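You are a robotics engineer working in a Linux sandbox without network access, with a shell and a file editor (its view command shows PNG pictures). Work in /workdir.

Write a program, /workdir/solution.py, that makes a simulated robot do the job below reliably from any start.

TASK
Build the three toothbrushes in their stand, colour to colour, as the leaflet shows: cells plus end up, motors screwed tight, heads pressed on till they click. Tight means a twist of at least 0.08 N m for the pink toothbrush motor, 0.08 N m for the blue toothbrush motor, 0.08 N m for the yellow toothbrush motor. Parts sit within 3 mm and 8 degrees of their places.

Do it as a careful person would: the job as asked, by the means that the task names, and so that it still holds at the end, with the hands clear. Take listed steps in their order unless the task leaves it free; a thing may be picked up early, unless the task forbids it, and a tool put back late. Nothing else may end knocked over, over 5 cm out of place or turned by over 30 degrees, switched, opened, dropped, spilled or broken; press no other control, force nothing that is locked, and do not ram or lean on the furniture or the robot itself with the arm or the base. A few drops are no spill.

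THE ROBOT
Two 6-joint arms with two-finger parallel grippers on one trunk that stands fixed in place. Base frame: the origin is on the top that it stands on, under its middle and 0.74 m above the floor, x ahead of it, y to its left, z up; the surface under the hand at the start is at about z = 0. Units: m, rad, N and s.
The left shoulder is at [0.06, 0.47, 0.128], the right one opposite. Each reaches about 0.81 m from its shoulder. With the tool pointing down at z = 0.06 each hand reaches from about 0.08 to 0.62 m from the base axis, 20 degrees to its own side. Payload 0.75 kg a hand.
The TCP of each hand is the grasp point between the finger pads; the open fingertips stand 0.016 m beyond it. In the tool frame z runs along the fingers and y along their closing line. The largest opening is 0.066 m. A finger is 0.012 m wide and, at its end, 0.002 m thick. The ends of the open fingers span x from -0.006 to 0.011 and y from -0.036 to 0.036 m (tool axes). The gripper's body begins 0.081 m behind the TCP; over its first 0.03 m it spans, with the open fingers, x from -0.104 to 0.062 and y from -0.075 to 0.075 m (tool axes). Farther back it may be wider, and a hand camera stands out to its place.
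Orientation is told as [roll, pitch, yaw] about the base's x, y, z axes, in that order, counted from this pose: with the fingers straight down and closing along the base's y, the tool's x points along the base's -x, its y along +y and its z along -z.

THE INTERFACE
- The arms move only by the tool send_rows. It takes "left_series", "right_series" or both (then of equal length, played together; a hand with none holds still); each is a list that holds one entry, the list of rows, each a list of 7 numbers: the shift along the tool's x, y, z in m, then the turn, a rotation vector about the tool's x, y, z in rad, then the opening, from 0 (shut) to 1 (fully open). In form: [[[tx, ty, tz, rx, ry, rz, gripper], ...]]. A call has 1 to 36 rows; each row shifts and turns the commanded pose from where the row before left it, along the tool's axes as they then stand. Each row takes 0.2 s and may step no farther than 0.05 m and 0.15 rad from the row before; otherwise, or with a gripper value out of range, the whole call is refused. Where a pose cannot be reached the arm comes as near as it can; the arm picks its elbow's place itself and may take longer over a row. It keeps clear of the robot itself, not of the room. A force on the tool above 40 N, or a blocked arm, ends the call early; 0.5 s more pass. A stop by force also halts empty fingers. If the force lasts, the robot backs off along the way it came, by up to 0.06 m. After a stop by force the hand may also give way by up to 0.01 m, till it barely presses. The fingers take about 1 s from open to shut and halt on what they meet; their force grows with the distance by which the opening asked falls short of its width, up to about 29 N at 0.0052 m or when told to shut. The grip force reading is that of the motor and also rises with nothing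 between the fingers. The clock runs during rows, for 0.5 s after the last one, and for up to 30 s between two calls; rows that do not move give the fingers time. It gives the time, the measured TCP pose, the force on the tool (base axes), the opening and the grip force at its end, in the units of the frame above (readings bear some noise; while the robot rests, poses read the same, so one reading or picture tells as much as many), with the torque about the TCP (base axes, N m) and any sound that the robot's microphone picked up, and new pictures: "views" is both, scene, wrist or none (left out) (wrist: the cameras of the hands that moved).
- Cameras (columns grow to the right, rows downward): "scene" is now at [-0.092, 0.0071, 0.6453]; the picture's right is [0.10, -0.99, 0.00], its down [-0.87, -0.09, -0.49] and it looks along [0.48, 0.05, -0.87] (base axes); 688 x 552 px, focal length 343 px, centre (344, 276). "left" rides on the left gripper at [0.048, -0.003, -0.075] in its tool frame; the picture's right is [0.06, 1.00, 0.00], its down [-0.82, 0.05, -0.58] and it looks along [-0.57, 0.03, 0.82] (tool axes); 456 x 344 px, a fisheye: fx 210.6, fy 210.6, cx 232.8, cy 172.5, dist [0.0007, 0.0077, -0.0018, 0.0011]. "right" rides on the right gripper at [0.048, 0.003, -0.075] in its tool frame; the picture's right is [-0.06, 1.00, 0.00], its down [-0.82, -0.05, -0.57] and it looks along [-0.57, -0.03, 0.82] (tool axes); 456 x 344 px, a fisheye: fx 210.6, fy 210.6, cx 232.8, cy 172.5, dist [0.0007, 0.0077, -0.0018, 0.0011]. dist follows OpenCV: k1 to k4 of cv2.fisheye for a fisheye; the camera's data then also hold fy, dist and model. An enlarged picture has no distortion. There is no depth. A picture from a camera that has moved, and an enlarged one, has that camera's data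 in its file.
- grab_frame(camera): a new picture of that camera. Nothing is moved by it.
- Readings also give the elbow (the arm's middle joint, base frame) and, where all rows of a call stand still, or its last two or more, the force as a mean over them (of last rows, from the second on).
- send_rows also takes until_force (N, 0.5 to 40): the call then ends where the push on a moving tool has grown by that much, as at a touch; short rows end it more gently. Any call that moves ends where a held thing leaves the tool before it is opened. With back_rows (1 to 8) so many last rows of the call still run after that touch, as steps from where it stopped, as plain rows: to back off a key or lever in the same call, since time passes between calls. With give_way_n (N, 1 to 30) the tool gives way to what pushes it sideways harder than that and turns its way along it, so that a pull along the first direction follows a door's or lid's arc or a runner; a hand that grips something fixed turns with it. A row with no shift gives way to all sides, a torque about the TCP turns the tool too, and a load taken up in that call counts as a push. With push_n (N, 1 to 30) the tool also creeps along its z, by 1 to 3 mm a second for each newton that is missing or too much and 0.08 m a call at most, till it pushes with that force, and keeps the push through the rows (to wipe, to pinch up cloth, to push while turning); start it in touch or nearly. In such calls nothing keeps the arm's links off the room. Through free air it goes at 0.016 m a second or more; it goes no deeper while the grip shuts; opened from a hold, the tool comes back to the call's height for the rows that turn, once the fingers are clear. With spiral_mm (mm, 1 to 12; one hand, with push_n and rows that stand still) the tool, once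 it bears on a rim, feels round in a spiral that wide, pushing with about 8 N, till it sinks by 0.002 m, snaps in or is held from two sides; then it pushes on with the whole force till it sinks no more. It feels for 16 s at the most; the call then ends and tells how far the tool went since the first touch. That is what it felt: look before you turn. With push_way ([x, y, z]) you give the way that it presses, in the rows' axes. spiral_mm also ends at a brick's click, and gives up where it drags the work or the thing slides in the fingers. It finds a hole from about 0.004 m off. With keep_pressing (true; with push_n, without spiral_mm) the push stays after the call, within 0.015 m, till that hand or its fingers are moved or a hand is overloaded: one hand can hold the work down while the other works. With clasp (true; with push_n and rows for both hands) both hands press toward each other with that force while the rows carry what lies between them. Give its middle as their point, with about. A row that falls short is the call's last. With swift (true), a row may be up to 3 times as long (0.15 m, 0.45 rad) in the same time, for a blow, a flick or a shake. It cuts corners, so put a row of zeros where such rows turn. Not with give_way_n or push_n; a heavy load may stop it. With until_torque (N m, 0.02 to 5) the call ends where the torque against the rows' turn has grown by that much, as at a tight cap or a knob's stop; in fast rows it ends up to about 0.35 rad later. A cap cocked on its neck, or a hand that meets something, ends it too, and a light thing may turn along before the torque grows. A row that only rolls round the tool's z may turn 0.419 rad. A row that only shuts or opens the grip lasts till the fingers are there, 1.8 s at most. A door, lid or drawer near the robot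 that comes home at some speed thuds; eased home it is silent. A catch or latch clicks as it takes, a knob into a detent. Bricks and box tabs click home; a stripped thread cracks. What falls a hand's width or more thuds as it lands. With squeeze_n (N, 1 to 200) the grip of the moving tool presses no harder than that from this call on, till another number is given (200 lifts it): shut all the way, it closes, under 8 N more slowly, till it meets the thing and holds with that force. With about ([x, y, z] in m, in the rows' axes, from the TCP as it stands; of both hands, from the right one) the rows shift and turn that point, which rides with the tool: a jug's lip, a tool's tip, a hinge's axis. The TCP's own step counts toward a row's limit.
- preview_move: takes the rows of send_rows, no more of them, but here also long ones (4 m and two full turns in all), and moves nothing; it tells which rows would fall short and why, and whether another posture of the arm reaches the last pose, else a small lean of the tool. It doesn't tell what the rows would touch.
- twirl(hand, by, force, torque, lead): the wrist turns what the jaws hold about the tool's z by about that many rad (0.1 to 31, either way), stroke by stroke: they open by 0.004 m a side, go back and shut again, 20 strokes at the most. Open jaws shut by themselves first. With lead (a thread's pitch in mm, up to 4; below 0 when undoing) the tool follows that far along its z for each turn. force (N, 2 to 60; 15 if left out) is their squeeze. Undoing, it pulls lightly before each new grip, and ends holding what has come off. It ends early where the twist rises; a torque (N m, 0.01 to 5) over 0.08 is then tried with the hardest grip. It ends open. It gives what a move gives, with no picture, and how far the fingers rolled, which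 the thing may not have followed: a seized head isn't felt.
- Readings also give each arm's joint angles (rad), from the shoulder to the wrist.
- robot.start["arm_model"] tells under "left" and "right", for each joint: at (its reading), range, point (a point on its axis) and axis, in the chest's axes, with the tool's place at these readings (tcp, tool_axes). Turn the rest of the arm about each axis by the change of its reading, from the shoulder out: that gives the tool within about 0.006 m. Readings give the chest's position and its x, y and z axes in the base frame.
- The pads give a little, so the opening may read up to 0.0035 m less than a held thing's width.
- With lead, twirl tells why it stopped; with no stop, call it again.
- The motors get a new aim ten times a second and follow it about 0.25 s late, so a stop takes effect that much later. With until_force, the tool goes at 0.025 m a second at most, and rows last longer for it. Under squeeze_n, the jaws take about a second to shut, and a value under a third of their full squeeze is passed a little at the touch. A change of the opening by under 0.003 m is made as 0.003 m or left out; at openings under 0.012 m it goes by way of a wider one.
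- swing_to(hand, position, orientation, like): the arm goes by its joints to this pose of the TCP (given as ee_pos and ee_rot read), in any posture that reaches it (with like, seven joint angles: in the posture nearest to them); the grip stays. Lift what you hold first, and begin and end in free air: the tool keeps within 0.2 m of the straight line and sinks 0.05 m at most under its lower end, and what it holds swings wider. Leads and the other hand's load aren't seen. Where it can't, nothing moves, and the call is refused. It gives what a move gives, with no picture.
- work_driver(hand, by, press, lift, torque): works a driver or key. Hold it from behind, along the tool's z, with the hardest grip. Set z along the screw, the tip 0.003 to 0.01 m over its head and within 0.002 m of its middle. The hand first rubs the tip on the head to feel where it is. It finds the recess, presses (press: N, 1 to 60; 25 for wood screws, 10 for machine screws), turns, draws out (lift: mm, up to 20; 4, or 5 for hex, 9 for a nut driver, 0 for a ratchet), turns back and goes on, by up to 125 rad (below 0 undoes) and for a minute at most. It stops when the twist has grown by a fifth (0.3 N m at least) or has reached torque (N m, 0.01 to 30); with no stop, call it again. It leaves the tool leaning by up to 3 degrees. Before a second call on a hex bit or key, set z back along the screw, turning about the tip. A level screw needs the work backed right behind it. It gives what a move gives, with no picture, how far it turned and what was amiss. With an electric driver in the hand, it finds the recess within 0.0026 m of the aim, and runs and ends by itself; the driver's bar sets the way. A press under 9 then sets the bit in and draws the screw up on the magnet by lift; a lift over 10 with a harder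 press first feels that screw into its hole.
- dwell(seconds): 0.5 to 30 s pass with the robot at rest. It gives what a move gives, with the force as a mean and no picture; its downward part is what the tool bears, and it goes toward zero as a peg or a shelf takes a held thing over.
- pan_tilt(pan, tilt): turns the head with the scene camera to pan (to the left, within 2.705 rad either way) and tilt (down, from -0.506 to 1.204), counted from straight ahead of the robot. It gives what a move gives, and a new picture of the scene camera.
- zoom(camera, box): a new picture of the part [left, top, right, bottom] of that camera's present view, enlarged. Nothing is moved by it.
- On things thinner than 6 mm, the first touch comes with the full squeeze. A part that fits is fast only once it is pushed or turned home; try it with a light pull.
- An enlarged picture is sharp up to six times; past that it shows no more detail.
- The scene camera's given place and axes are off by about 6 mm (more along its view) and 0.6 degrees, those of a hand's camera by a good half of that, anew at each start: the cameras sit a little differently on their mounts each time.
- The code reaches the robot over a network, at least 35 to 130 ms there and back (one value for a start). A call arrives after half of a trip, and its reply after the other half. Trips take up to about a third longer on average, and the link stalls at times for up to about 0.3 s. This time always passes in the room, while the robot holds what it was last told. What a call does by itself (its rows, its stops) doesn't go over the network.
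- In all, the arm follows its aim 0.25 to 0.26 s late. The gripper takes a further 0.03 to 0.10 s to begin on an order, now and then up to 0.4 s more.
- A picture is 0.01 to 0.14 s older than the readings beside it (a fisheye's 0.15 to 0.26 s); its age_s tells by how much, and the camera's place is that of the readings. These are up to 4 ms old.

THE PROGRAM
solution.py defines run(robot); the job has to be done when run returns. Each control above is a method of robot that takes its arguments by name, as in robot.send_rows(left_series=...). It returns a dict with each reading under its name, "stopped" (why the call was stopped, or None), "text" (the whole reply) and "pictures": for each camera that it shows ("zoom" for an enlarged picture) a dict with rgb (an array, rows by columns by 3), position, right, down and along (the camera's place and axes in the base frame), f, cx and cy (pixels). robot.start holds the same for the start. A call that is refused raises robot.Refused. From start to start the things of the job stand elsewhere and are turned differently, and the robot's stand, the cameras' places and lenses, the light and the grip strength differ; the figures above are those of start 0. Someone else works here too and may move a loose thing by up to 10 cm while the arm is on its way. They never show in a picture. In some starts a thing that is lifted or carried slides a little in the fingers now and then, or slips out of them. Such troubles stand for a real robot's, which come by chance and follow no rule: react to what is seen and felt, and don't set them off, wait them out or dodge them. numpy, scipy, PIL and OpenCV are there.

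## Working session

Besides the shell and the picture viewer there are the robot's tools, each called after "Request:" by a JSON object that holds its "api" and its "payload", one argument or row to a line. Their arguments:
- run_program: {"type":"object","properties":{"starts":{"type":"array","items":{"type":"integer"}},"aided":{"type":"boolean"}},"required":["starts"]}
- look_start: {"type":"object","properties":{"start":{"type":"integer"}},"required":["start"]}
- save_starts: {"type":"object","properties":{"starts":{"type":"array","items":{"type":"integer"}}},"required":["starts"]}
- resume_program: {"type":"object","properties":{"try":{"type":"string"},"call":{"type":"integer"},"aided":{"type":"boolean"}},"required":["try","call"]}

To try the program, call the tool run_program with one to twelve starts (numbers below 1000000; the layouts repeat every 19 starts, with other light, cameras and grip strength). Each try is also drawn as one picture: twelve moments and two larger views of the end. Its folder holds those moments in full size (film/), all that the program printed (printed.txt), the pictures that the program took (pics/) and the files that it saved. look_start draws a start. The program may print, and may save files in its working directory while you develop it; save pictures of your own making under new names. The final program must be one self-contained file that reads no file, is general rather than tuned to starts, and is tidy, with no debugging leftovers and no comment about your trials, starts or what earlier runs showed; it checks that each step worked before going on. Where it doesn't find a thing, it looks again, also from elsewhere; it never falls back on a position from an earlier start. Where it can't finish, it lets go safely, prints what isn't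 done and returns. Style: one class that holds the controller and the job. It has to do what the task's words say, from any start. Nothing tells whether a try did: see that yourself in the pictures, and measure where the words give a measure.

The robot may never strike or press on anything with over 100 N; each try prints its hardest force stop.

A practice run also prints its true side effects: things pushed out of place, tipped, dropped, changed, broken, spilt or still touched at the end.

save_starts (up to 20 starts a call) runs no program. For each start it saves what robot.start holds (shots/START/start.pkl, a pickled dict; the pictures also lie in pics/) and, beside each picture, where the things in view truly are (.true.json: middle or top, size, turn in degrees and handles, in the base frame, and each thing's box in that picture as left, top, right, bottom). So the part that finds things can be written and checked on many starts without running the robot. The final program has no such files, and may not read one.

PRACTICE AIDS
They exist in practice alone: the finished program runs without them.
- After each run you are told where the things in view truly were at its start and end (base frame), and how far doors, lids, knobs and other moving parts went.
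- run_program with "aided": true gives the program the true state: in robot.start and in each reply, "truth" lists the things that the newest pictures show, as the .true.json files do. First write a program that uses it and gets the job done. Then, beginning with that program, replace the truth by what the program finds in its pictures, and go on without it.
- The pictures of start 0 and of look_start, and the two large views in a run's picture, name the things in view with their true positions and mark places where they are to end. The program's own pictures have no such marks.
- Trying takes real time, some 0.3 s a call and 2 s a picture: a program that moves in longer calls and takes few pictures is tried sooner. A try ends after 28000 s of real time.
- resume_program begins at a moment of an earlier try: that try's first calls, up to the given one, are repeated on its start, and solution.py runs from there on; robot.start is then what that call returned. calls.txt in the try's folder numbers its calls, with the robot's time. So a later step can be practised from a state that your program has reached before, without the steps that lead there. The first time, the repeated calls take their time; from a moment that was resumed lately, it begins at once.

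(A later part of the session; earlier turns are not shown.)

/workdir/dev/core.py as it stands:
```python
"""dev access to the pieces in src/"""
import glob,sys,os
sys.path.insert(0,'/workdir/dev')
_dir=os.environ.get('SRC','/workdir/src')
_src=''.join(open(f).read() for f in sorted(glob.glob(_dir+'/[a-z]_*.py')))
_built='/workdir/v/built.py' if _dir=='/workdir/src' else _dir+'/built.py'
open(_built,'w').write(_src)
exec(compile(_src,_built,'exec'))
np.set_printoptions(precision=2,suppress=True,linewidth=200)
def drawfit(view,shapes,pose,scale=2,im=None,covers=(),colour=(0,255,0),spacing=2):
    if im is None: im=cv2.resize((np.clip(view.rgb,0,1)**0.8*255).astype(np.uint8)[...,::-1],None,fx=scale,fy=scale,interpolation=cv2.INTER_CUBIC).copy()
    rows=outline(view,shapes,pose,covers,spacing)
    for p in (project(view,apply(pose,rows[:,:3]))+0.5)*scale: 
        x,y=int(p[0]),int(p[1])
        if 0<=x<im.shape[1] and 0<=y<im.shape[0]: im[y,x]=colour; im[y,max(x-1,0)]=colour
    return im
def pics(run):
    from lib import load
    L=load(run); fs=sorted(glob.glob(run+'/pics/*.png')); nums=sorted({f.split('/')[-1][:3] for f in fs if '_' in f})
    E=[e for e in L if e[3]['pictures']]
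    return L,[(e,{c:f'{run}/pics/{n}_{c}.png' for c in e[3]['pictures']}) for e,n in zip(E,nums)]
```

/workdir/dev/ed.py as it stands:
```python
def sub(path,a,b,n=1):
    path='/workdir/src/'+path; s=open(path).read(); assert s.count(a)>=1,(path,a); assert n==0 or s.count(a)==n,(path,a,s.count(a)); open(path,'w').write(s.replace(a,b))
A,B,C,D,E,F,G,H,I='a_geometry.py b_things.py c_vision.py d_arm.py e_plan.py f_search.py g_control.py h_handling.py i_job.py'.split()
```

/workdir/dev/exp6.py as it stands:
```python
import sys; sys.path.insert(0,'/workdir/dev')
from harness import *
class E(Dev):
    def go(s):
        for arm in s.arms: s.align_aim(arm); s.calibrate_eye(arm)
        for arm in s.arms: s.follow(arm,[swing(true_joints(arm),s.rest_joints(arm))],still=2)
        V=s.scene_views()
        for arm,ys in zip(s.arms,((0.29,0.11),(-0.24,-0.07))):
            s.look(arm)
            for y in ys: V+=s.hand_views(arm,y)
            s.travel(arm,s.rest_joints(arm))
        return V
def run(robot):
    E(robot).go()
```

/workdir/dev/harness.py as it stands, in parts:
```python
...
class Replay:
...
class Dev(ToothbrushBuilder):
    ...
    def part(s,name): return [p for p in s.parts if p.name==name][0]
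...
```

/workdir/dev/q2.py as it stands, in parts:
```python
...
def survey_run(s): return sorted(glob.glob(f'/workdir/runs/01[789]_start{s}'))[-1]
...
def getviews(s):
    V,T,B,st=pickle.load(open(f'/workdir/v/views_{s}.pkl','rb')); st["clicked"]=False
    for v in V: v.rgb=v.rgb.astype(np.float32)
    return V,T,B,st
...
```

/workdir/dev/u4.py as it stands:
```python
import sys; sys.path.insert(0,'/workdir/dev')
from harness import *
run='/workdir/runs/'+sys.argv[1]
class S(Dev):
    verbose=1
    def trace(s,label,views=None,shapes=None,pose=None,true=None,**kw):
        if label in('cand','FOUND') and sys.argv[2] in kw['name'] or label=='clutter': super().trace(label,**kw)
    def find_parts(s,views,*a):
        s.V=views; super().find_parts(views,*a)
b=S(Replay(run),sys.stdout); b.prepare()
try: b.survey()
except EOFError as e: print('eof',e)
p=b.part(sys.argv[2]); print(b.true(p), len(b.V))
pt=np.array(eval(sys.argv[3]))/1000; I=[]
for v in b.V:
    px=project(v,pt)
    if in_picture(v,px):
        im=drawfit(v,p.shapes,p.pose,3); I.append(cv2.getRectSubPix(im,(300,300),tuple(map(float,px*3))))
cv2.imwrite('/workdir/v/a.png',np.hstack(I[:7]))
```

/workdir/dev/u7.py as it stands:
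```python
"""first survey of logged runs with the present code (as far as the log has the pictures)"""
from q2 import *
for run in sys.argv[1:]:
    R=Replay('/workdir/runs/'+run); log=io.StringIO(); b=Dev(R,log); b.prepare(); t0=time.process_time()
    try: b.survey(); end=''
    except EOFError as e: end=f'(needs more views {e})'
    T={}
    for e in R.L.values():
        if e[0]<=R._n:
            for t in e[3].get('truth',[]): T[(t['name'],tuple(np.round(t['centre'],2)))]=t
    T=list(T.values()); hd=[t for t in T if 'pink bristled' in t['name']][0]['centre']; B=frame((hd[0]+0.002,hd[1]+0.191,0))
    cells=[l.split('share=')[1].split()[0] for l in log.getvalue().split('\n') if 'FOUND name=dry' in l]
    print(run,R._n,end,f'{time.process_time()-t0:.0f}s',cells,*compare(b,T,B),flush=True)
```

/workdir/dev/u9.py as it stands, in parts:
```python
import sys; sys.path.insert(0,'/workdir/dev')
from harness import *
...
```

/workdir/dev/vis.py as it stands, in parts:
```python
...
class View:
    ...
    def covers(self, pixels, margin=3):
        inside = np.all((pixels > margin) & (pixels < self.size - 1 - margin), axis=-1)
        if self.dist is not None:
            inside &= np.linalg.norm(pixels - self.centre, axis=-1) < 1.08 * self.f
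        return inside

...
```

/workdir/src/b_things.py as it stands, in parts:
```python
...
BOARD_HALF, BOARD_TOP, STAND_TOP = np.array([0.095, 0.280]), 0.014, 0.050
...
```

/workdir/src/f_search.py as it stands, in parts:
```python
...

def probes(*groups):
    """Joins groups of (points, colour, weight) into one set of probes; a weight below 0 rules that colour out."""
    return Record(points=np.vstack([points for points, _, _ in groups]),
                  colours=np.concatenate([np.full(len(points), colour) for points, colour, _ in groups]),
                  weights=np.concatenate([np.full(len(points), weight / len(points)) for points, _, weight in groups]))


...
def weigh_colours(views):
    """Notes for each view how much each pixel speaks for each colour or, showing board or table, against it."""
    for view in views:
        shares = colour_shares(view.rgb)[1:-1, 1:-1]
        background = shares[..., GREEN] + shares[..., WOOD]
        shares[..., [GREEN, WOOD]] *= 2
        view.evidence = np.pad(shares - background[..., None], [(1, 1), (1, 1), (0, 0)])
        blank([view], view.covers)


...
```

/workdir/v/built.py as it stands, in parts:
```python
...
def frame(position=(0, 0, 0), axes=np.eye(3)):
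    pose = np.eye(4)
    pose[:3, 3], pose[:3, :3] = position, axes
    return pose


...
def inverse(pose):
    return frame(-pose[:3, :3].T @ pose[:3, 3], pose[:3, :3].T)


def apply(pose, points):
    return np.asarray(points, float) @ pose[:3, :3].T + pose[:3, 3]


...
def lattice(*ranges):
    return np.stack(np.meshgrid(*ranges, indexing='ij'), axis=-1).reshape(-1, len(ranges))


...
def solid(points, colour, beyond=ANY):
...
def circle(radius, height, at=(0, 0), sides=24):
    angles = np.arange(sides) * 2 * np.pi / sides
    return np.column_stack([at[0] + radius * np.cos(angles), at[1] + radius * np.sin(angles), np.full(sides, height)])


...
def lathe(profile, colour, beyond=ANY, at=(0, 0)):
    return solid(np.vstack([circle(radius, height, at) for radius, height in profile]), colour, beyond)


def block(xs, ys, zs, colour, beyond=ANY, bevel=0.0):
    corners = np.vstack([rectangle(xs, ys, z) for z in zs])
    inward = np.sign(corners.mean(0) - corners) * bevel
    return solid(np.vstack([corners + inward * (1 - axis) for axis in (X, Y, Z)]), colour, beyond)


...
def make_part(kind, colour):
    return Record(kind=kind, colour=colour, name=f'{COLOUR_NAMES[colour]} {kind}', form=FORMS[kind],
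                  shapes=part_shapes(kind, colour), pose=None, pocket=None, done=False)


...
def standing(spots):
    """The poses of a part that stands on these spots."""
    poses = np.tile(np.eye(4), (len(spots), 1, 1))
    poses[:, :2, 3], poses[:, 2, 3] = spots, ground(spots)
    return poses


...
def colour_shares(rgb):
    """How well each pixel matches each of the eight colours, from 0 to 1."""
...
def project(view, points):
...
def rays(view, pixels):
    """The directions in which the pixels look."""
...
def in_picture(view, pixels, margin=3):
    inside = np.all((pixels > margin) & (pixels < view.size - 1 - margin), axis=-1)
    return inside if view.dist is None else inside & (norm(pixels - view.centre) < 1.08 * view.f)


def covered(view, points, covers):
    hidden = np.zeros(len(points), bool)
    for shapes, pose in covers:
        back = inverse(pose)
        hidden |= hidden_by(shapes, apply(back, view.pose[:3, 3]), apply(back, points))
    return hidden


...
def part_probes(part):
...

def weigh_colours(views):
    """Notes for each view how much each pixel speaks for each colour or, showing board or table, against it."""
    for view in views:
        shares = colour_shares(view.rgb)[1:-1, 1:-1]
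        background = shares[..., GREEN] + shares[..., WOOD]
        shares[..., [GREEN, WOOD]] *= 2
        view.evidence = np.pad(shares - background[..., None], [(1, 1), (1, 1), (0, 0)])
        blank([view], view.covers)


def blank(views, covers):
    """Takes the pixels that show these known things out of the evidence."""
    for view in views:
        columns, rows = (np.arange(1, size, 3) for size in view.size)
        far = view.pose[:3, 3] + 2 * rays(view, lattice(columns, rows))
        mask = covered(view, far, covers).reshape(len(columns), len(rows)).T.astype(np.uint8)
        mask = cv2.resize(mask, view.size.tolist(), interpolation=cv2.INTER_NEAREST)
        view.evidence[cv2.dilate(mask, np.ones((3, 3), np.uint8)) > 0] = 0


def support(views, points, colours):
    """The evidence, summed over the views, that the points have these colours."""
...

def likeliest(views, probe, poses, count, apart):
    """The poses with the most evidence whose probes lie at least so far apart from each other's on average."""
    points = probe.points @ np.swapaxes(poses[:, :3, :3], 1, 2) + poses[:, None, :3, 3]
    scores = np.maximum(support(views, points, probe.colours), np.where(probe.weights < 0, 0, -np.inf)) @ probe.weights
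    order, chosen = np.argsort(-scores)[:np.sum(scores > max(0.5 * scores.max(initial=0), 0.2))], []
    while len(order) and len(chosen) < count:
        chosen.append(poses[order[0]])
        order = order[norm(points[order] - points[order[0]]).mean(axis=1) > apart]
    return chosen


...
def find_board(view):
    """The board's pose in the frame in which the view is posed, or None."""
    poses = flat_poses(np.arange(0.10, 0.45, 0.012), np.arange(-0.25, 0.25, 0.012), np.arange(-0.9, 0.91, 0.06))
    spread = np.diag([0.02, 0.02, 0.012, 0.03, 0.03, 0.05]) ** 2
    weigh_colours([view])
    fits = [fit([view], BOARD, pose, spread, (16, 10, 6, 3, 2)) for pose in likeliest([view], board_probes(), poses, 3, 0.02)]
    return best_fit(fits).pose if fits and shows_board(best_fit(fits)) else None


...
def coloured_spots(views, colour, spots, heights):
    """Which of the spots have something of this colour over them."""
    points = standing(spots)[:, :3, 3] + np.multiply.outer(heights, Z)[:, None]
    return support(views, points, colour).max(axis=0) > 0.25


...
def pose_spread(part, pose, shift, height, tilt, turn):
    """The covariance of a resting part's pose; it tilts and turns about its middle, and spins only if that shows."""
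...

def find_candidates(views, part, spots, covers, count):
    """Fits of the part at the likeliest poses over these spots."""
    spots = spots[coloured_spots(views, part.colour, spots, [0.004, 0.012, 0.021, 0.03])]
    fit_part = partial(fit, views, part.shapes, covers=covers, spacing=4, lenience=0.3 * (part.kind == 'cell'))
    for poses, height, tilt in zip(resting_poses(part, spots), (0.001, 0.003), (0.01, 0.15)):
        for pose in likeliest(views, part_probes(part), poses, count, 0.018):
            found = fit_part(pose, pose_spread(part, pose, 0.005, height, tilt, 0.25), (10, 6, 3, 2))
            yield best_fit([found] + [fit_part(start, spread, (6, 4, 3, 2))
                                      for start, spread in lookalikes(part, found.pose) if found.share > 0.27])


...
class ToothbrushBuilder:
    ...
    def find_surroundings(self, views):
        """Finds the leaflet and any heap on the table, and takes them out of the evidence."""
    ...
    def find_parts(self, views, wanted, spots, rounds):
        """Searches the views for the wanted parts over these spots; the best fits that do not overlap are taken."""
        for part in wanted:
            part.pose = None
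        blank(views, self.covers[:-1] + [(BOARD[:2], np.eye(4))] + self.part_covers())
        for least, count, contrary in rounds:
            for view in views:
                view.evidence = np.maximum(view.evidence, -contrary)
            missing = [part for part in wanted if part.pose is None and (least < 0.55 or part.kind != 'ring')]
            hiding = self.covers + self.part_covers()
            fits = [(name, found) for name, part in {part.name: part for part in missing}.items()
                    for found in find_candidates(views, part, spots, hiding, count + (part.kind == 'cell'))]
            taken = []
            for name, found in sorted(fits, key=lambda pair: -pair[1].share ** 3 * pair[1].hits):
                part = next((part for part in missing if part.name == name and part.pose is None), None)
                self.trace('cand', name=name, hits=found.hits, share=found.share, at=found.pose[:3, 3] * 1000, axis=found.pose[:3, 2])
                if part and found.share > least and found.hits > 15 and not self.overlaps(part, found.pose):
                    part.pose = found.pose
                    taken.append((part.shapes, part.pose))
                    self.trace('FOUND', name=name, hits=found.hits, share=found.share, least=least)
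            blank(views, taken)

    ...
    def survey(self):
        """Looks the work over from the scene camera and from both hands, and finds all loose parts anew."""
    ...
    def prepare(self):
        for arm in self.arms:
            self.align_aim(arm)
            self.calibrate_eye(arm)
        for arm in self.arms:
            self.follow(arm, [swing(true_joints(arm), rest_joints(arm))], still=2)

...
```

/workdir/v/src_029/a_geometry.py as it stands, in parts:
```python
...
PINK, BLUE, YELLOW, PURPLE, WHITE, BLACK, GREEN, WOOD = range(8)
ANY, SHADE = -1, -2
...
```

View /workdir/v/a.png

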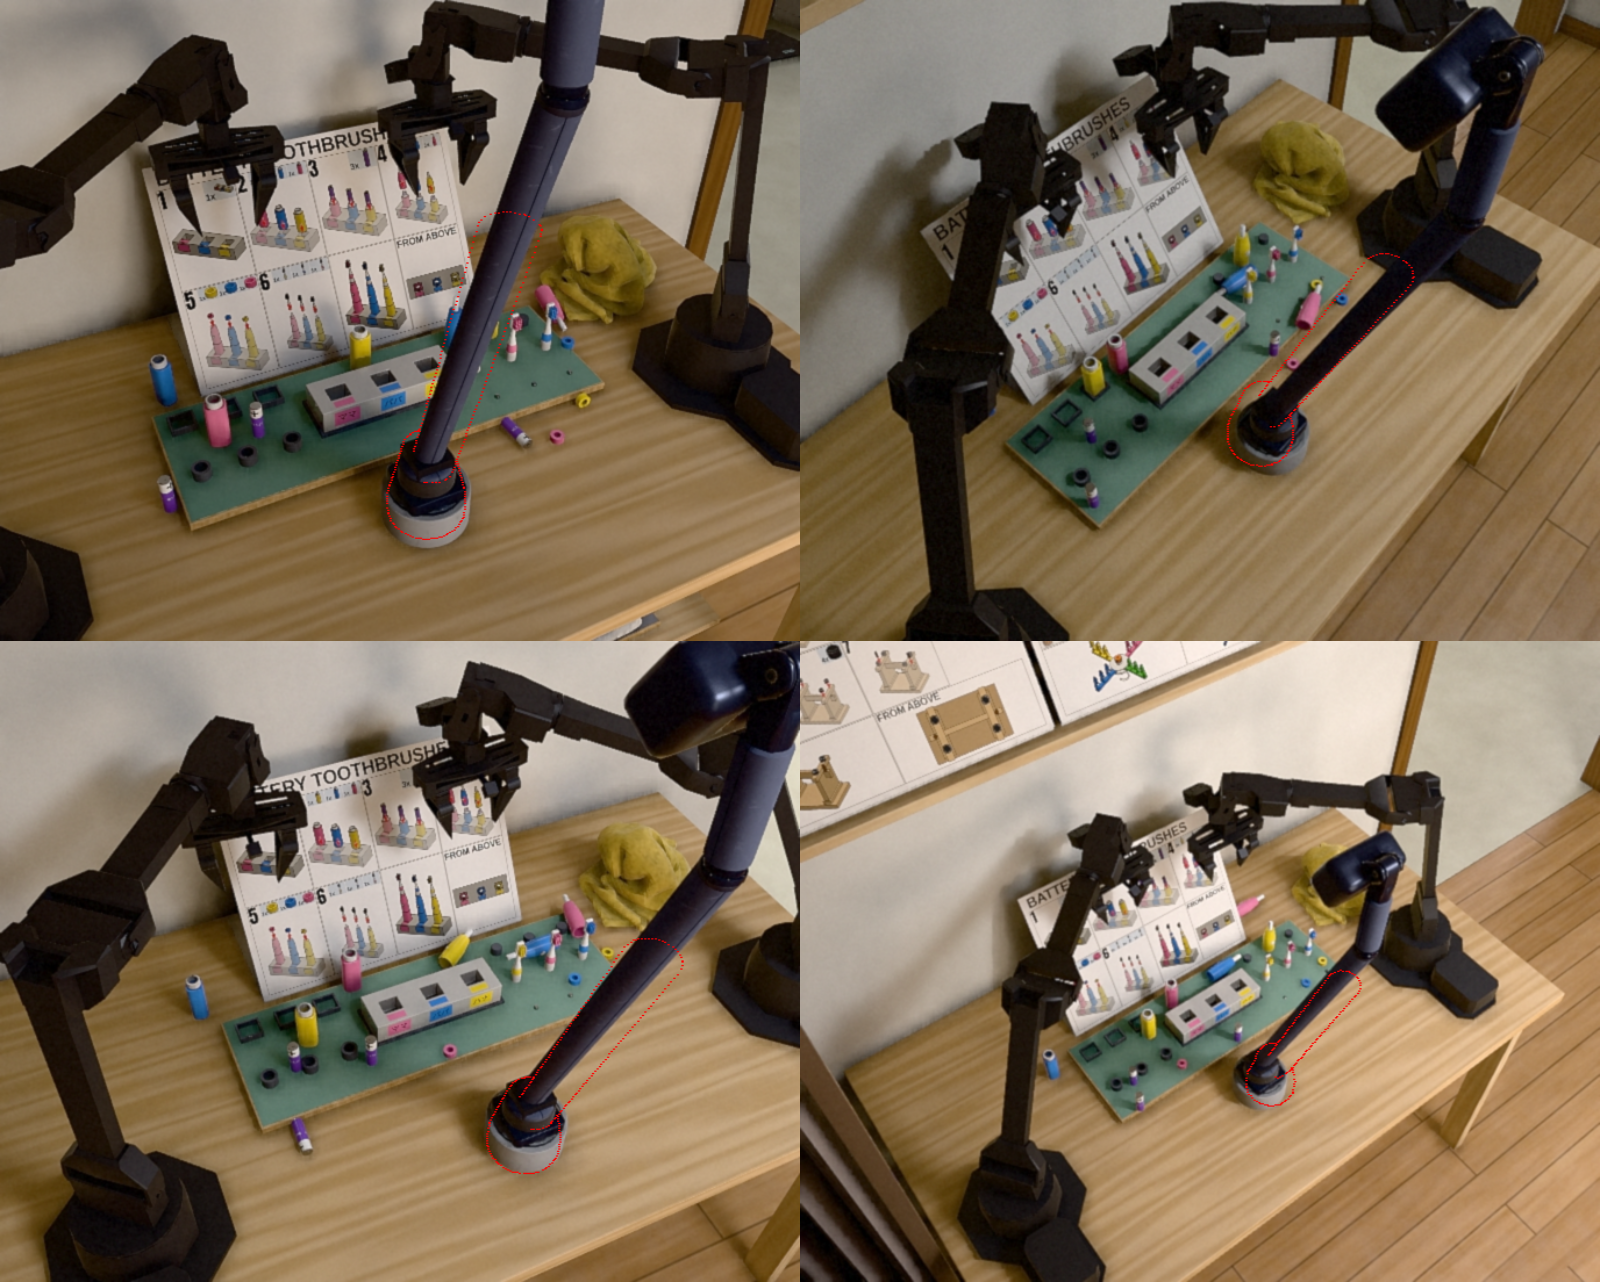

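```bash
cd /workdir; export OMP_NUM_THREADS=1; cat > /tmp/e.py <<'E'
import sys; sys.path.insert(0,'/workdir/dev')
from ed import *
sub(F,"""

def probes(*groups):""","""MAST = [lathe([(0.048, 0), (0.048, 0.03), (0.03, 0.1)], ANY),
        solid(np.vstack([circle(0.029, 0.08, (-0.008, 0)), circle(0.029, 0.57, (-0.155, 0))]), ANY)]


def probes(*groups):""")
sub(G,"""        for view in views:
            view.pose = inverse(found.pose) @ view.pose
        return views""","""        for view in views:
            view.pose, view.covers = inverse(found.pose) @ view.pose, [(MAST, inverse(board @ found.pose))]
        return views""")
E
python3 /tmp/e.py; sed -n 1,12p src/f_search.py; (python3 dev/u7.py 029_start27 029_start32 029_start36 > /tmp/a.txt 2>&1 &); python3 dev/u7.py 029_start35 029_start24; sleep 20; cat /tmp/a.txt
```

```text
# ---------------------------------------------------------------------------------------------------------------------
# Searching: points of known colour are tried at many poses, and the best poses are fitted to the edges

# Each round of a search asks less: the least share of a fit, the number of fits and the weight of contrary evidence.
SEARCH_ROUNDS = ((0.55, 2, 1), (0.5, 2, 1), (0.42, 4, 0.3), (0.34, 6, 0.1))
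LEAFLET_FACE = frame(axes=rotation((0.47 - np.pi / 2) * Y))
LEAFLET = [mark(apply(LEAFLET_FACE, rectangle((0, 0.297), (-0.21, 0.21), 0)), LEAFLET_FACE[:3, 2], WHITE, WOOD),
           solid(apply(LEAFLET_FACE, block((0, 0.297), (-0.21, 0.21), (-0.004, -0.002), ANY).points), WHITE, WOOD)]
MAST = [lathe([(0.048, 0), (0.048, 0.03), (0.03, 0.1)], ANY),
        solid(np.vstack([circle(0.029, 0.08, (-0.008, 0)), circle(0.029, 0.57, (-0.155, 0))]), ANY)]


029_start35 34  15s ['0.821', '0.815', '0.802']
029_start24 58  45s ['0.771', '0.662', '0.763', '0.625'] dry cell:MISSING
029_start27 34  14s ['0.828', '0.815', '0.745']
029_start32 34  14s ['0.787', '0.749', '0.779']
029_start36 34  15s ['0.738', '0.675', '0.663']
```

```bash
cd /workdir; export OMP_NUM_THREADS=1; python3 dev/u4.py 029_start24 "dry cell" 5,196,39 2>&1 | tail -42 | cut -c1-150
```

```text
  27.8 #34 clutter at=[ 160. -475.] r=41.999996
  27.8 #34 clutter at=[  70. -365.] r=40.984497
  27.8 #34 clutter at=[ 110. -465.] r=38.9845
  27.8 #34 cand name=dry cell hits=81.7 share=0.771 at=[-91.6 -84.3  14.1] axis=[-0.  0.  1.]
  27.8 #34 FOUND name=dry cell hits=81.7 share=0.771 least=0.55
  27.8 #34 cand name=dry cell hits=68.2 share=0.662 at=[-66.9 260.8  14.4] axis=[-0.  0.  1.]
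  27.8 #34 FOUND name=dry cell hits=68.2 share=0.662 least=0.55
  27.8 #34 cand name=dry cell hits=18.6 share=0.239 at=[-80.4 -85.5  21.4] axis=[-1.  -0.  -0.3]
  27.8 #34 cand name=dry cell hits=25.5 share=0.144 at=[ -6.6 197.7  13.9] axis=[-0.  0.  1.]
  66.8 #58 clutter at=[ 135. -440.] r=70.9845
  66.8 #58 clutter at=[  80. -395.] r=60.0
  66.8 #58 cand name=dry cell hits=120 share=0.763 at=[-91.7 -84.2  14.2] axis=[-0. -0.  1.]
  66.8 #58 FOUND name=dry cell hits=120 share=0.763 least=0.55
  66.8 #58 cand name=dry cell hits=98.1 share=0.625 at=[-66.8 260.6  14.1] axis=[-0.  0.  1.]
  66.8 #58 FOUND name=dry cell hits=98.1 share=0.625 least=0.55
  66.8 #58 cand name=dry cell hits=35 share=0.156 at=[ -6.9 196.3  13.7] axis=[-0.  0.  1.]
  66.8 #58 cand name=dry cell hits=32.6 share=0.127 at=[ 13.7 197.1  19. ] axis=[-1. -0.  0.]
  66.8 #58 cand name=dry cell hits=31.7 share=0.0937 at=[-21.5 204.6  18.9] axis=[ 0.9 -0.4 -0. ]
[-92. -84.  39.]y-177.0t0 21
```

View /workdir/v/a.png

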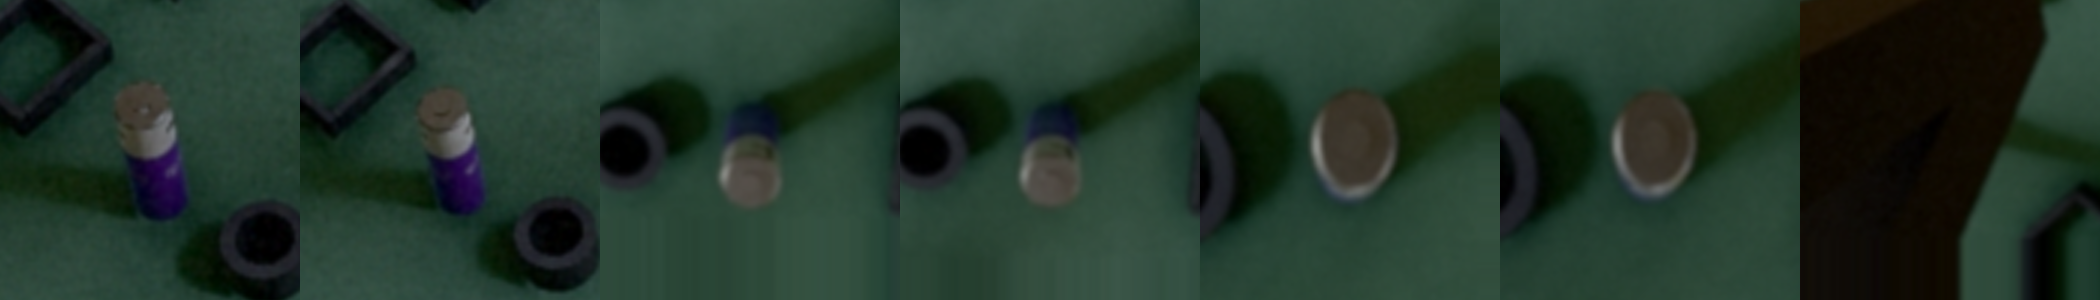

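```bash
cd /workdir; export OMP_NUM_THREADS=1; cat > dev/u10.py <<'E'
import sys; sys.path.insert(0,'/workdir/dev')
from harness import *
class S(Dev):
    def trace(s,*a,**k): pass
    def find_parts(s,views,*a):
        s.V=views; raise EOFError
b=S(Replay('/workdir/runs/029_start24'),sys.stdout); b.prepare()
try: b.survey()
except EOFError as e: pass
p=b.part('dry cell'); pr=part_probes(p)
for at in ((0.005,0.196),(0.004,0.196),(-0.006,0.197),(-0.004,0.2),(-0.008,0.2)):
    pose=standing(np.array([at]))[0]; pts=apply(pose,pr.points)
    print(at,np.array([[support([v],pts,pr.colours)[pr.colours==c]@pr.weights[pr.colours==c] for v in b.V] for c in (PURPLE,WHITE)]))
    print('   spots',[support(b.V,pose[:3,3]+h*Z,PURPLE) for h in (0.004,0.012,0.021,0.03)])
E
python3 dev/u10.py
```

```text
(0.005, 0.196) [[ 0.      0.327   0.3422 -0.0981 -0.0626 -0.7173 -0.5784  0.      0.      0.      0.    ]
 [ 0.      0.0732  0.0064  0.0412  0.0594 -0.3797 -0.2809  0.      0.      0.      0.    ]]
   spots [array(0.0992), array(-1.1189), array(0.0403), array(-1.7256)]
(0.004, 0.196) [[ 0.      0.4568  0.3389 -0.0854 -0.0524 -0.6177 -0.5273  0.      0.      0.      0.    ]
 [ 0.      0.1618  0.11    0.132   0.1333 -0.3292 -0.2342  0.      0.      0.      0.    ]]
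   spots [array(0.3233), array(-0.8066), array(-0.0342), array(-1.9178)]
(-0.006, 0.197) [[ 0.      0.1237  0.2195 -0.7453 -0.6567 -0.4996 -0.4413  0.      0.      0.      0.    ]
 [ 0.      0.125   0.125  -0.3918 -0.4691 -0.2676 -0.25    0.      0.      0.      0.    ]]
   spots [array(-4.9784), array(-1.4235), array(-0.8863), array(-0.7182)]
(-0.004, 0.2) [[ 0.      0.4105  0.3828 -0.428  -0.4099 -0.5036 -0.4692  0.      0.      0.      0.    ]
 [ 0.      0.1276  0.125  -0.1124 -0.125  -0.1416 -0.125   0.      0.      0.      0.    ]]
   spots [array(-5.1534), array(-2.3168), array(-2.), array(-2.)]
(-0.008, 0.2) [[ 0.     -0.0773 -0.1062 -0.6165 -0.5943 -0.5642 -0.5174  0.      0.      0.      0.    ]
 [ 0.     -0.0038  0.0472 -0.375  -0.375  -0.2796 -0.2332  0.      0.      0.      0.    ]]
   spots [array(-3.0713), array(-0.6325), array(1.3555), array(0.4261)]
```

```bash
cd /workdir; export OMP_NUM_THREADS=1; cat >> dev/u10.py <<'E'
V=b.V; blank(V,b.covers[:-1]+[(BOARD[:2],np.eye(4))])
spots=lattice(np.arange(-0.02,0.03,0.004),np.arange(0.18,0.22,0.004))
for c in (1,0.3,0.1):
    for v in V: v.evidence=np.maximum(v.evidence,-c)
    sp=spots[coloured_spots(V,PURPLE,spots,[0.004,0.012,0.021,0.03])]
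    print(c,len(sp),[q[:3,3]*1000 for q in likeliest(V,pr,standing(sp),3,0.005)] if len(sp) else 0)
for at in ((0.005,0.196),(0.004,0.196),(0,0.2),(0,0.196)):
    pose=standing(np.array([at]))[0]
    f=fit(V,p.shapes,pose,pose_spread(p,pose,0.005,0.001,0.01,0.25),(10,6,3,2),b.covers,4,0.3)
    print(at,f.pose[:3,3]*1000,f.hits,f.share,[round(fit([v],p.shapes,f.pose,np.eye(6)*1e-12,(2,),b.covers,4,0.3).share,2) for v in V])
I=[]; pose=standing(np.array([(0.005,0.196)]))[0]
for v in V:
    px=project(v,pose[:3,3]+0.025*Z)
    if in_picture(v,px): I.append(cv2.getRectSubPix(drawfit(v,p.shapes,pose,3,colour=(0,0,255)),(300,300),tuple(map(float,px*3))))
cv2.imwrite('/workdir/v/a.png',np.hstack(I[:7]))
E
python3 dev/u10.py | tail -7
```

```text
1 8 []
0.3 17 [array([ -4., 196.,  14.])]
0.1 20 [array([ -4., 196.,  14.]), array([  4., 196.,  14.]), array([  0., 192.,  14.])]
(0.005, 0.196) [  4.9123 195.6754  13.5124] 93.7758617074547 0.5238874955723726 [0.0, np.float64(0.61), np.float64(0.59), np.float64(0.43), np.float64(0.45), np.float64(0.49), np.float64(0.51), 0.0, 0.0, 0.0, 0.0]
(0.004, 0.196) [  4.9092 195.6757  13.5165] 93.74664382435341 0.5237242671751587 [0.0, np.float64(0.61), np.float64(0.59), np.float64(0.43), np.float64(0.45), np.float64(0.49), np.float64(0.51), 0.0, 0.0, 0.0, 0.0]
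(0, 0.2) [  4.8768 195.7019  13.5472] 93.70886052612829 0.5235131872968061 [0.0, np.float64(0.61), np.float64(0.59), np.float64(0.45), np.float64(0.45), np.float64(0.49), np.float64(0.51), 0.0, 0.0, 0.0, 0.0]
(0, 0.196) [  4.8875 195.6825  13.5251] 93.68045597550362 0.5233545026564448 [0.0, np.float64(0.61), np.float64(0.59), np.float64(0.45), np.float64(0.45), np.float64(0.49), np.float64(0.51), 0.0, 0.0, 0.0, 0.0]
```

View /workdir/v/a.png

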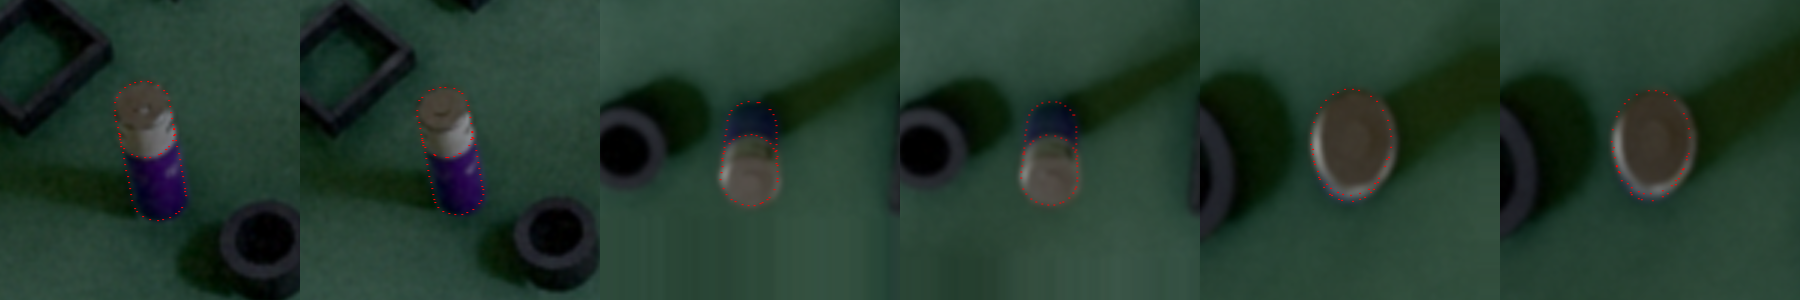

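```bash
cd /workdir; export OMP_NUM_THREADS=1; cat > /tmp/e.py <<'E'
import sys; sys.path.insert(0,'/workdir/dev')
from ed import *
sub(F,"""# Each round of a search asks less: the least share of a fit, the number of fits and the weight of contrary evidence.
SEARCH_ROUNDS = ((0.55, 2, 1), (0.5, 2, 1), (0.42, 4, 0.3), (0.34, 6, 0.1))
""","""# Each round of a search asks less: the least share of a fit, the number of fits, how far apart they start, and the
# weight of contrary evidence.
SEARCH_ROUNDS = ((0.55, 2, 0.018, 1), (0.5, 2, 0.018, 1), (0.42, 4, 0.012, 0.3), (0.34, 8, 0.007, 0.1))
MAT = [block((-0.088, 0.088), (-0.272, 0.272), (0.013, BOARD_TOP), ANY)]
""")
sub(F,'''def weigh_colours(views):
    """Notes for each view how much each pixel speaks for each colour or, showing board or table, against it."""
    for view in views:
        shares = colour_shares(view.rgb)[1:-1, 1:-1]
        background = shares[..., GREEN] + shares[..., WOOD]
        shares[..., [GREEN, WOOD]] *= 2
        view.evidence = np.pad(shares - background[..., None], [(1, 1), (1, 1), (0, 0)])
        blank([view], view.covers)
''','''def pixels_on(view, covers):
    """Which pixels look at these things."""
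    columns, rows = (np.arange(1, size, 3) for size in view.size)
    far = view.pose[:3, 3] + 2 * rays(view, lattice(columns, rows))
    mask = covered(view, far, covers).reshape(len(columns), len(rows)).T.astype(np.uint8)
    mask = cv2.resize(mask, view.size.tolist(), interpolation=cv2.INTER_NEAREST)
    return cv2.dilate(mask, np.ones((3, 3), np.uint8)) > 0


def weigh_colours(views, mats=((MAT, frame()),)):
    """Notes for each view how much each pixel speaks for each colour or, showing mat or table, against it."""
    for view in views:
        shares = colour_shares(view.rgb)
        background = shares[..., GREEN] + shares[..., WOOD] * ~pixels_on(view, mats)
        shares[..., [GREEN, WOOD]] *= 2
        view.evidence = np.pad((shares - background[..., None])[1:-1, 1:-1], [(1, 1), (1, 1), (0, 0)])
        blank([view], view.covers)
''')
sub(F,'''        columns, rows = (np.arange(1, size, 3) for size in view.size)
        far = view.pose[:3, 3] + 2 * rays(view, lattice(columns, rows))
        mask = covered(view, far, covers).reshape(len(columns), len(rows)).T.astype(np.uint8)
        mask = cv2.resize(mask, view.size.tolist(), interpolation=cv2.INTER_NEAREST)
        view.evidence[cv2.dilate(mask, np.ones((3, 3), np.uint8)) > 0] = 0
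''','''        view.evidence[pixels_on(view, covers)] = 0
''')
sub(F,"    weigh_colours([view])\n","    weigh_colours([view], [])\n")
sub(F,"def find_candidates(views, part, spots, covers, count):","def find_candidates(views, part, spots, covers, count, apart):")
sub(F,"poses, count, 0.018):","poses, count, apart):")
sub(G,"for least, count, contrary in rounds:","for least, count, apart, contrary in rounds:")
sub(G,"count + (part.kind == 'cell'))]","count + (part.kind == 'cell'), apart)]")
E
python3 /tmp/e.py; (python3 dev/u7.py 029_start27 029_start32 029_start36 029_start20 029_start23 029_start25 029_start26 029_start29 > /tmp/a.txt 2>&1 ; python3 dev/q2.py 0 1 2 3 4 5 6 7 8 >> /tmp/a.txt 2>&1) & python3 dev/u7.py 029_start35 029_start24 029_start30 029_start33; python3 dev/q2.py 9 10 11 12 13 14 15 16 17 18; wait; cat /tmp/a.txt
```

```text
029_start35 34  16s ['0.821', '0.815', '0.802']
029_start24 58  48s ['0.771', '0.653', '0.524', '0.763', '0.625', '0.518']
029_start30 34  15s ['0.745', '0.733', '0.642'] blue motor:d[ 1. -1. -4.] tilt0 spin0
029_start33 34  13s ['0.816', '0.789', '0.795']
9 0.5s 14.0s blue handle:d[-2. -1.  2.] tilt1 spin0
10 0.6s 19.9s
11 0.6s 16.7s blue handle:d[-3. -3.  5.] tilt2 spin0 blue motor:d[-2. -0.  2.] tilt-1 spin0
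12 0.5s 15.0s dry cell:d[-1. -1.  2.] tilt2 spin0
13 0.5s 15.3s blue handle:d[-1. -1.  0.] tilt1 spin22
14 0.5s 14.9s blue handle:d[-3. -2.  3.] tilt1 spin0 pink motor:d[-3.  2.  2.] tilt-0 spin0 yellow motor:d[-2.  2.  2.] tilt-0 spin0
15 0.5s 21.1s pink handle:d[ 0. -0.  0.] tilt0 spin72
16 0.5s 15.4s pink motor:d[-4.  2.  1.] tilt-0 spin0
17 0.6s 14.4s blue handle:d[ 0. -1. -0.] tilt1 spin-59
18 0.6s 15.9s
029_start27 34  15s ['0.828', '0.815', '0.745']
029_start32 34  16s ['0.787', '0.749', '0.779']
029_start36 34  16s ['0.738', '0.677', '0.663']
029_start20 34  16s ['0.885', '0.755', '0.755']
029_start23 34  14s ['0.827', '0.726', '0.666']
029_start25 34  15s ['0.784', '0.754', '0.71']
029_start26 34  14s ['0.864', '0.838', '0.803']
029_start29 34  14s ['0.713', '0.731', '0.741']
0 0.5s 13.9s blue handle:d[-4. -3.  3.] tilt-4 spin0 pink motor:d[-3.  2.  1.] tilt1 spin0
1 0.6s 13.1s
2 0.7s 15.4s
3 0.6s 13.4s yellow motor:d[ 1. -1. -2.] tilt0 spin0 pink ring:d[ 0. -0.  0.] tilt8 spin0 blue ring:d[ 1. -1. -0.] tilt6 spin0
4 0.5s 13.2s pink handle:d[ 0. -0. -0.] tilt0 spin50
5 0.5s 15.3s pink motor:d[-0.  1.  3.] tilt1 spin0
6 0.6s 22.7s
7 0.5s 15.5s pink handle:d[-0. -0. -1.] tilt0 spin-50 pink motor:d[-2.  1. -1.] tilt-6 spin0
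8 0.6s 16.2s pink motor:d[ 0.  0. -3.] tilt-2 spin0 yellow ring:MISSING
```

```bash
cd /workdir; export OMP_NUM_THREADS=1; grep -v "FOUND" v/q2_8.txt | cut -c1-140; grep FOUND v/q2_8.txt | cut -c1-100; cat > /tmp/t.py <<'E'
import sys; sys.path.insert(0,'/workdir/dev')
from q2 import *
V,T,B,st=getviews(8)
for t in T:
    if 'yellow' in t['name']: print(t['name'],apply(inverse(B),t['centre'])*1000,t['tilt'])
E
python3 /tmp/t.py; SRC=/workdir/v/src_029 python3 -c "print(1)"; grep -n "FOUND name=yellow ring\|FOUND name=yellow motor" runs/029_start27/trace.txt | head
```

```text
   0.0 #0 clutter at=[ 140. -450.] r=56.968994
   0.0 #0 clutter at=[  90. -360.] r=40.984497
   0.0 #0 clutter at=[ 130. -390.] r=37.953495
   0.0 #0 FOUND name=pink handle hits=344 share=0.858 least=0.55
   0.0 #0 FOUND name=yellow handle hits=139 share=0.792 least=0.55
   0.0 #0 FOUND name=yellow motor hits=156 share=0.759 least=0.55
   0.0 #0 FOUND name=pink motor hits=114 share=0.838 least=0.55
   0.0 #0 FOUND name=blue motor hits=139 share=0.779 least=0.55
   0.0 #0 FOUND name=dry cell hits=121 share=0.804 least=0.55
   0.0 #0 FOUND name=blue handle hits=147 share=0.714 least=0.55
   0.0 #0 FOUND name=pink head hits=238 share=0.59 least=0.55
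   0.0 #0 FOUND name=dry cell hits=103 share=0.763 least=0.55
   0.0 #0 FOUND name=blue ring hits=76.2 share=0.907 least=0.5
   0.0 #0 FOUND name=pink ring hits=94.2 share=0.841 least=0.5
   0.0 #0 FOUND name=yellow head hits=203 share=0.548 least=0.5
   0.0 #0 FOUND name=blue head hits=107 share=0.604 least=0.5
   0.0 #0 FOUND name=dry cell hits=54.3 share=0.705 least=0.5
yellow toothbrush handle [64.  4. 49.] 0
yellow name ring [-107. -237.    8.] 90
yellow toothbrush motor [  60. -191.   55.] 0
yellow bristled brush head [  -2. -135.   52.] 0
1
32:  27.5 #34 FOUND name=yellow ring hits=25.5 share=0.52 least=0.5
33:  27.5 #34 FOUND name=yellow motor hits=89.8 share=0.412 least=0.32
386: 949.6 #507 FOUND name=yellow ring hits=20.4 share=0.4 least=0.32
433:1021.7 #566 FOUND name=yellow ring hits=19 share=0.422 least=0.42
459:1063.5 #599 FOUND name=yellow ring hits=41.6 share=0.868 least=0.42Traceback (most recent call last):
  File "/tmp/t.py", line 5, in <module>
    if 'yellow' in t['name']: print(t['name'],apply(inverse(B),t['centre'])*1000,t['tilt'])
                                                                                 ~^^^^^^^^
KeyError: 'tilt'
```

```bash
cd /workdir; export OMP_NUM_THREADS=1; cat > /tmp/t.py <<'E'
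import sys; sys.path.insert(0,'/workdir/dev')
from q2 import *
V,T,B,st=getviews(8)
class S(E):
    verbose=1
log=io.StringIO(); b=S(Replay(survey_run(8)),log,st); b.parts=[make_part(p.kind,p.colour) for p in b.parts]
weigh_colours(V); b.find_surroundings(V)
b.find_parts(V,b.parts,lattice(np.arange(-0.25,0.26,0.004),np.arange(-0.45,0.5,0.004)),SEARCH_ROUNDS)
print('\n'.join(l for l in log.getvalue().split('\n') if 'yellow ring' in l))
pt=np.array([-107,-237,8])/1000; I=[]
for v in V:
    px=project(v,pt)
    if in_picture(v,px):
        im=drawfit(v,[],np.eye(4),3); e=cv2.resize(np.clip(v.evidence[...,YELLOW]*127+128,0,255).astype(np.uint8),None,fx=3,fy=3)
        I.append(np.vstack([cv2.getRectSubPix(x,(300,300),tuple(map(float,px*3))) for x in (im,np.dstack([e]*3))]))
cv2.imwrite('/workdir/v/a.png',np.hstack(I[:7]))
E
python3 /tmp/t.py
```

```text
   0.0 #0 cand name=yellow ring hits=17.6 share=0.244 at=[  29.  -373.3    0. ] axis=[ 0. -0.  1.]
   0.0 #0 cand name=yellow ring hits=19.2 share=0.142 at=[  -2.1 -134.7   25.1] axis=[ 0.6 -0.8  0. ]
   0.0 #0 cand name=yellow ring hits=9 share=0.18 at=[  33.1 -403.6    0. ] axis=[-0.  0.  1.]
   0.0 #0 cand name=yellow ring hits=5.94 share=0.145 at=[  31.5 -404.2    9.2] axis=[-1.   0.1 -0. ]
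   0.0 #0 cand name=yellow ring hits=19.3 share=0.284 at=[  27.6 -372.9    9. ] axis=[-0.5  0.9  0. ]
   0.0 #0 cand name=yellow ring hits=17.3 share=0.258 at=[  22.2 -368.     9.3] axis=[ 0.9 -0.5  0. ]
   0.0 #0 cand name=yellow ring hits=17.6 share=0.244 at=[  29.  -373.3    0. ] axis=[ 0. -0.  1.]
   0.0 #0 cand name=yellow ring hits=9.35 share=0.234 at=[  24.  -401.8    8.8] axis=[ 1.  -0.2  0. ]
   0.0 #0 cand name=yellow ring hits=9 share=0.18 at=[  33.1 -403.6    0. ] axis=[-0.  0.  1.]
   0.0 #0 cand name=yellow ring hits=7.26 share=0.151 at=[ 145.7 -345.1   -0. ] axis=[0. 0. 1.]
   0.0 #0 cand name=yellow ring hits=5.94 share=0.145 at=[  31.5 -404.2    9.2] axis=[-1.   0.1 -0. ]
   0.0 #0 cand name=yellow ring hits=4.82 share=0.118 at=[ 157. -354.   -0.] axis=[0. 0. 1.]
   0.0 #0 cand name=yellow ring hits=17.9 share=0.266 at=[  22.4 -367.4    7.8] axis=[ 0.8 -0.6  0. ]
   0.0 #0 cand name=yellow ring hits=17.6 share=0.244 at=[  29.  -373.3    0. ] axis=[ 0. -0.  1.]
   0.0 #0 cand name=yellow ring hits=15.4 share=0.229 at=[  28.6 -372.2    8.2] axis=[-0.8  0.6 -0. ]
   0.0 #0 cand name=yellow ring hits=10.1 share=0.241 at=[  46.6 -348.9    0.1] axis=[0. 0. 1.]
   0.0 #0 cand name=yellow ring hits=9.35 share=0.234 at=[  24.  -401.8    8.8] axis=[ 1.  -0.2  0. ]
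   0.0 #0 cand name=yellow ring hits=11.5 share=0.194 at=[-105.8 -238.2    0.1] axis=[0. 0. 1.]
   0.0 #0 cand name=yellow ring hits=8.22 share=0.187 at=[  44.3 -345.2    7.7] axis=[ 0.1 -1.   0. ]
   0.0 #0 cand name=yellow ring hits=9 share=0.18 at=[  33.1 -403.6    0. ] axis=[-0.  0.  1.]
   0.0 #0 cand name=yellow ring hits=7.98 share=0.177 at=[  44.4 -354.2    8.1] axis=[-0.1  1.  -0. ]
   0.0 #0 cand name=yellow ring hits=8.98 share=0.166 at=[  35.6 -400.4    0.1] axis=[-0.  0.  1.]
   0.0 #0 cand name=yellow ring hits=6.79 share=0.174 at=[  36.2 -396.4    9.3] axis=[-0.7 -0.8  0. ]
   0.0 #0 cand name=yellow ring hits=6.57 share=0.156 at=[  31.1 -402.3    9.2] axis=[ 0.7  0.8 -0. ]
   0.0 #0 cand name=yellow ring hits=7.26 share=0.151 at=[ 145.7 -345.1   -0. ] axis=[0. 0. 1.]
   0.0 #0 cand name=yellow ring hits=8.77 share=0.135 at=[  34.6 -376.9    0.1] axis=[-0. -0.  1.]
   0.0 #0 cand name=yellow ring hits=5.94 share=0.145 at=[  31.5 -404.2    9.2] axis=[-1.   0.1 -0. ]
   0.0 #0 cand name=yellow ring hits=4.82 share=0.118 at=[ 157. -354.   -0.] axis=[0. 0. 1.]
```

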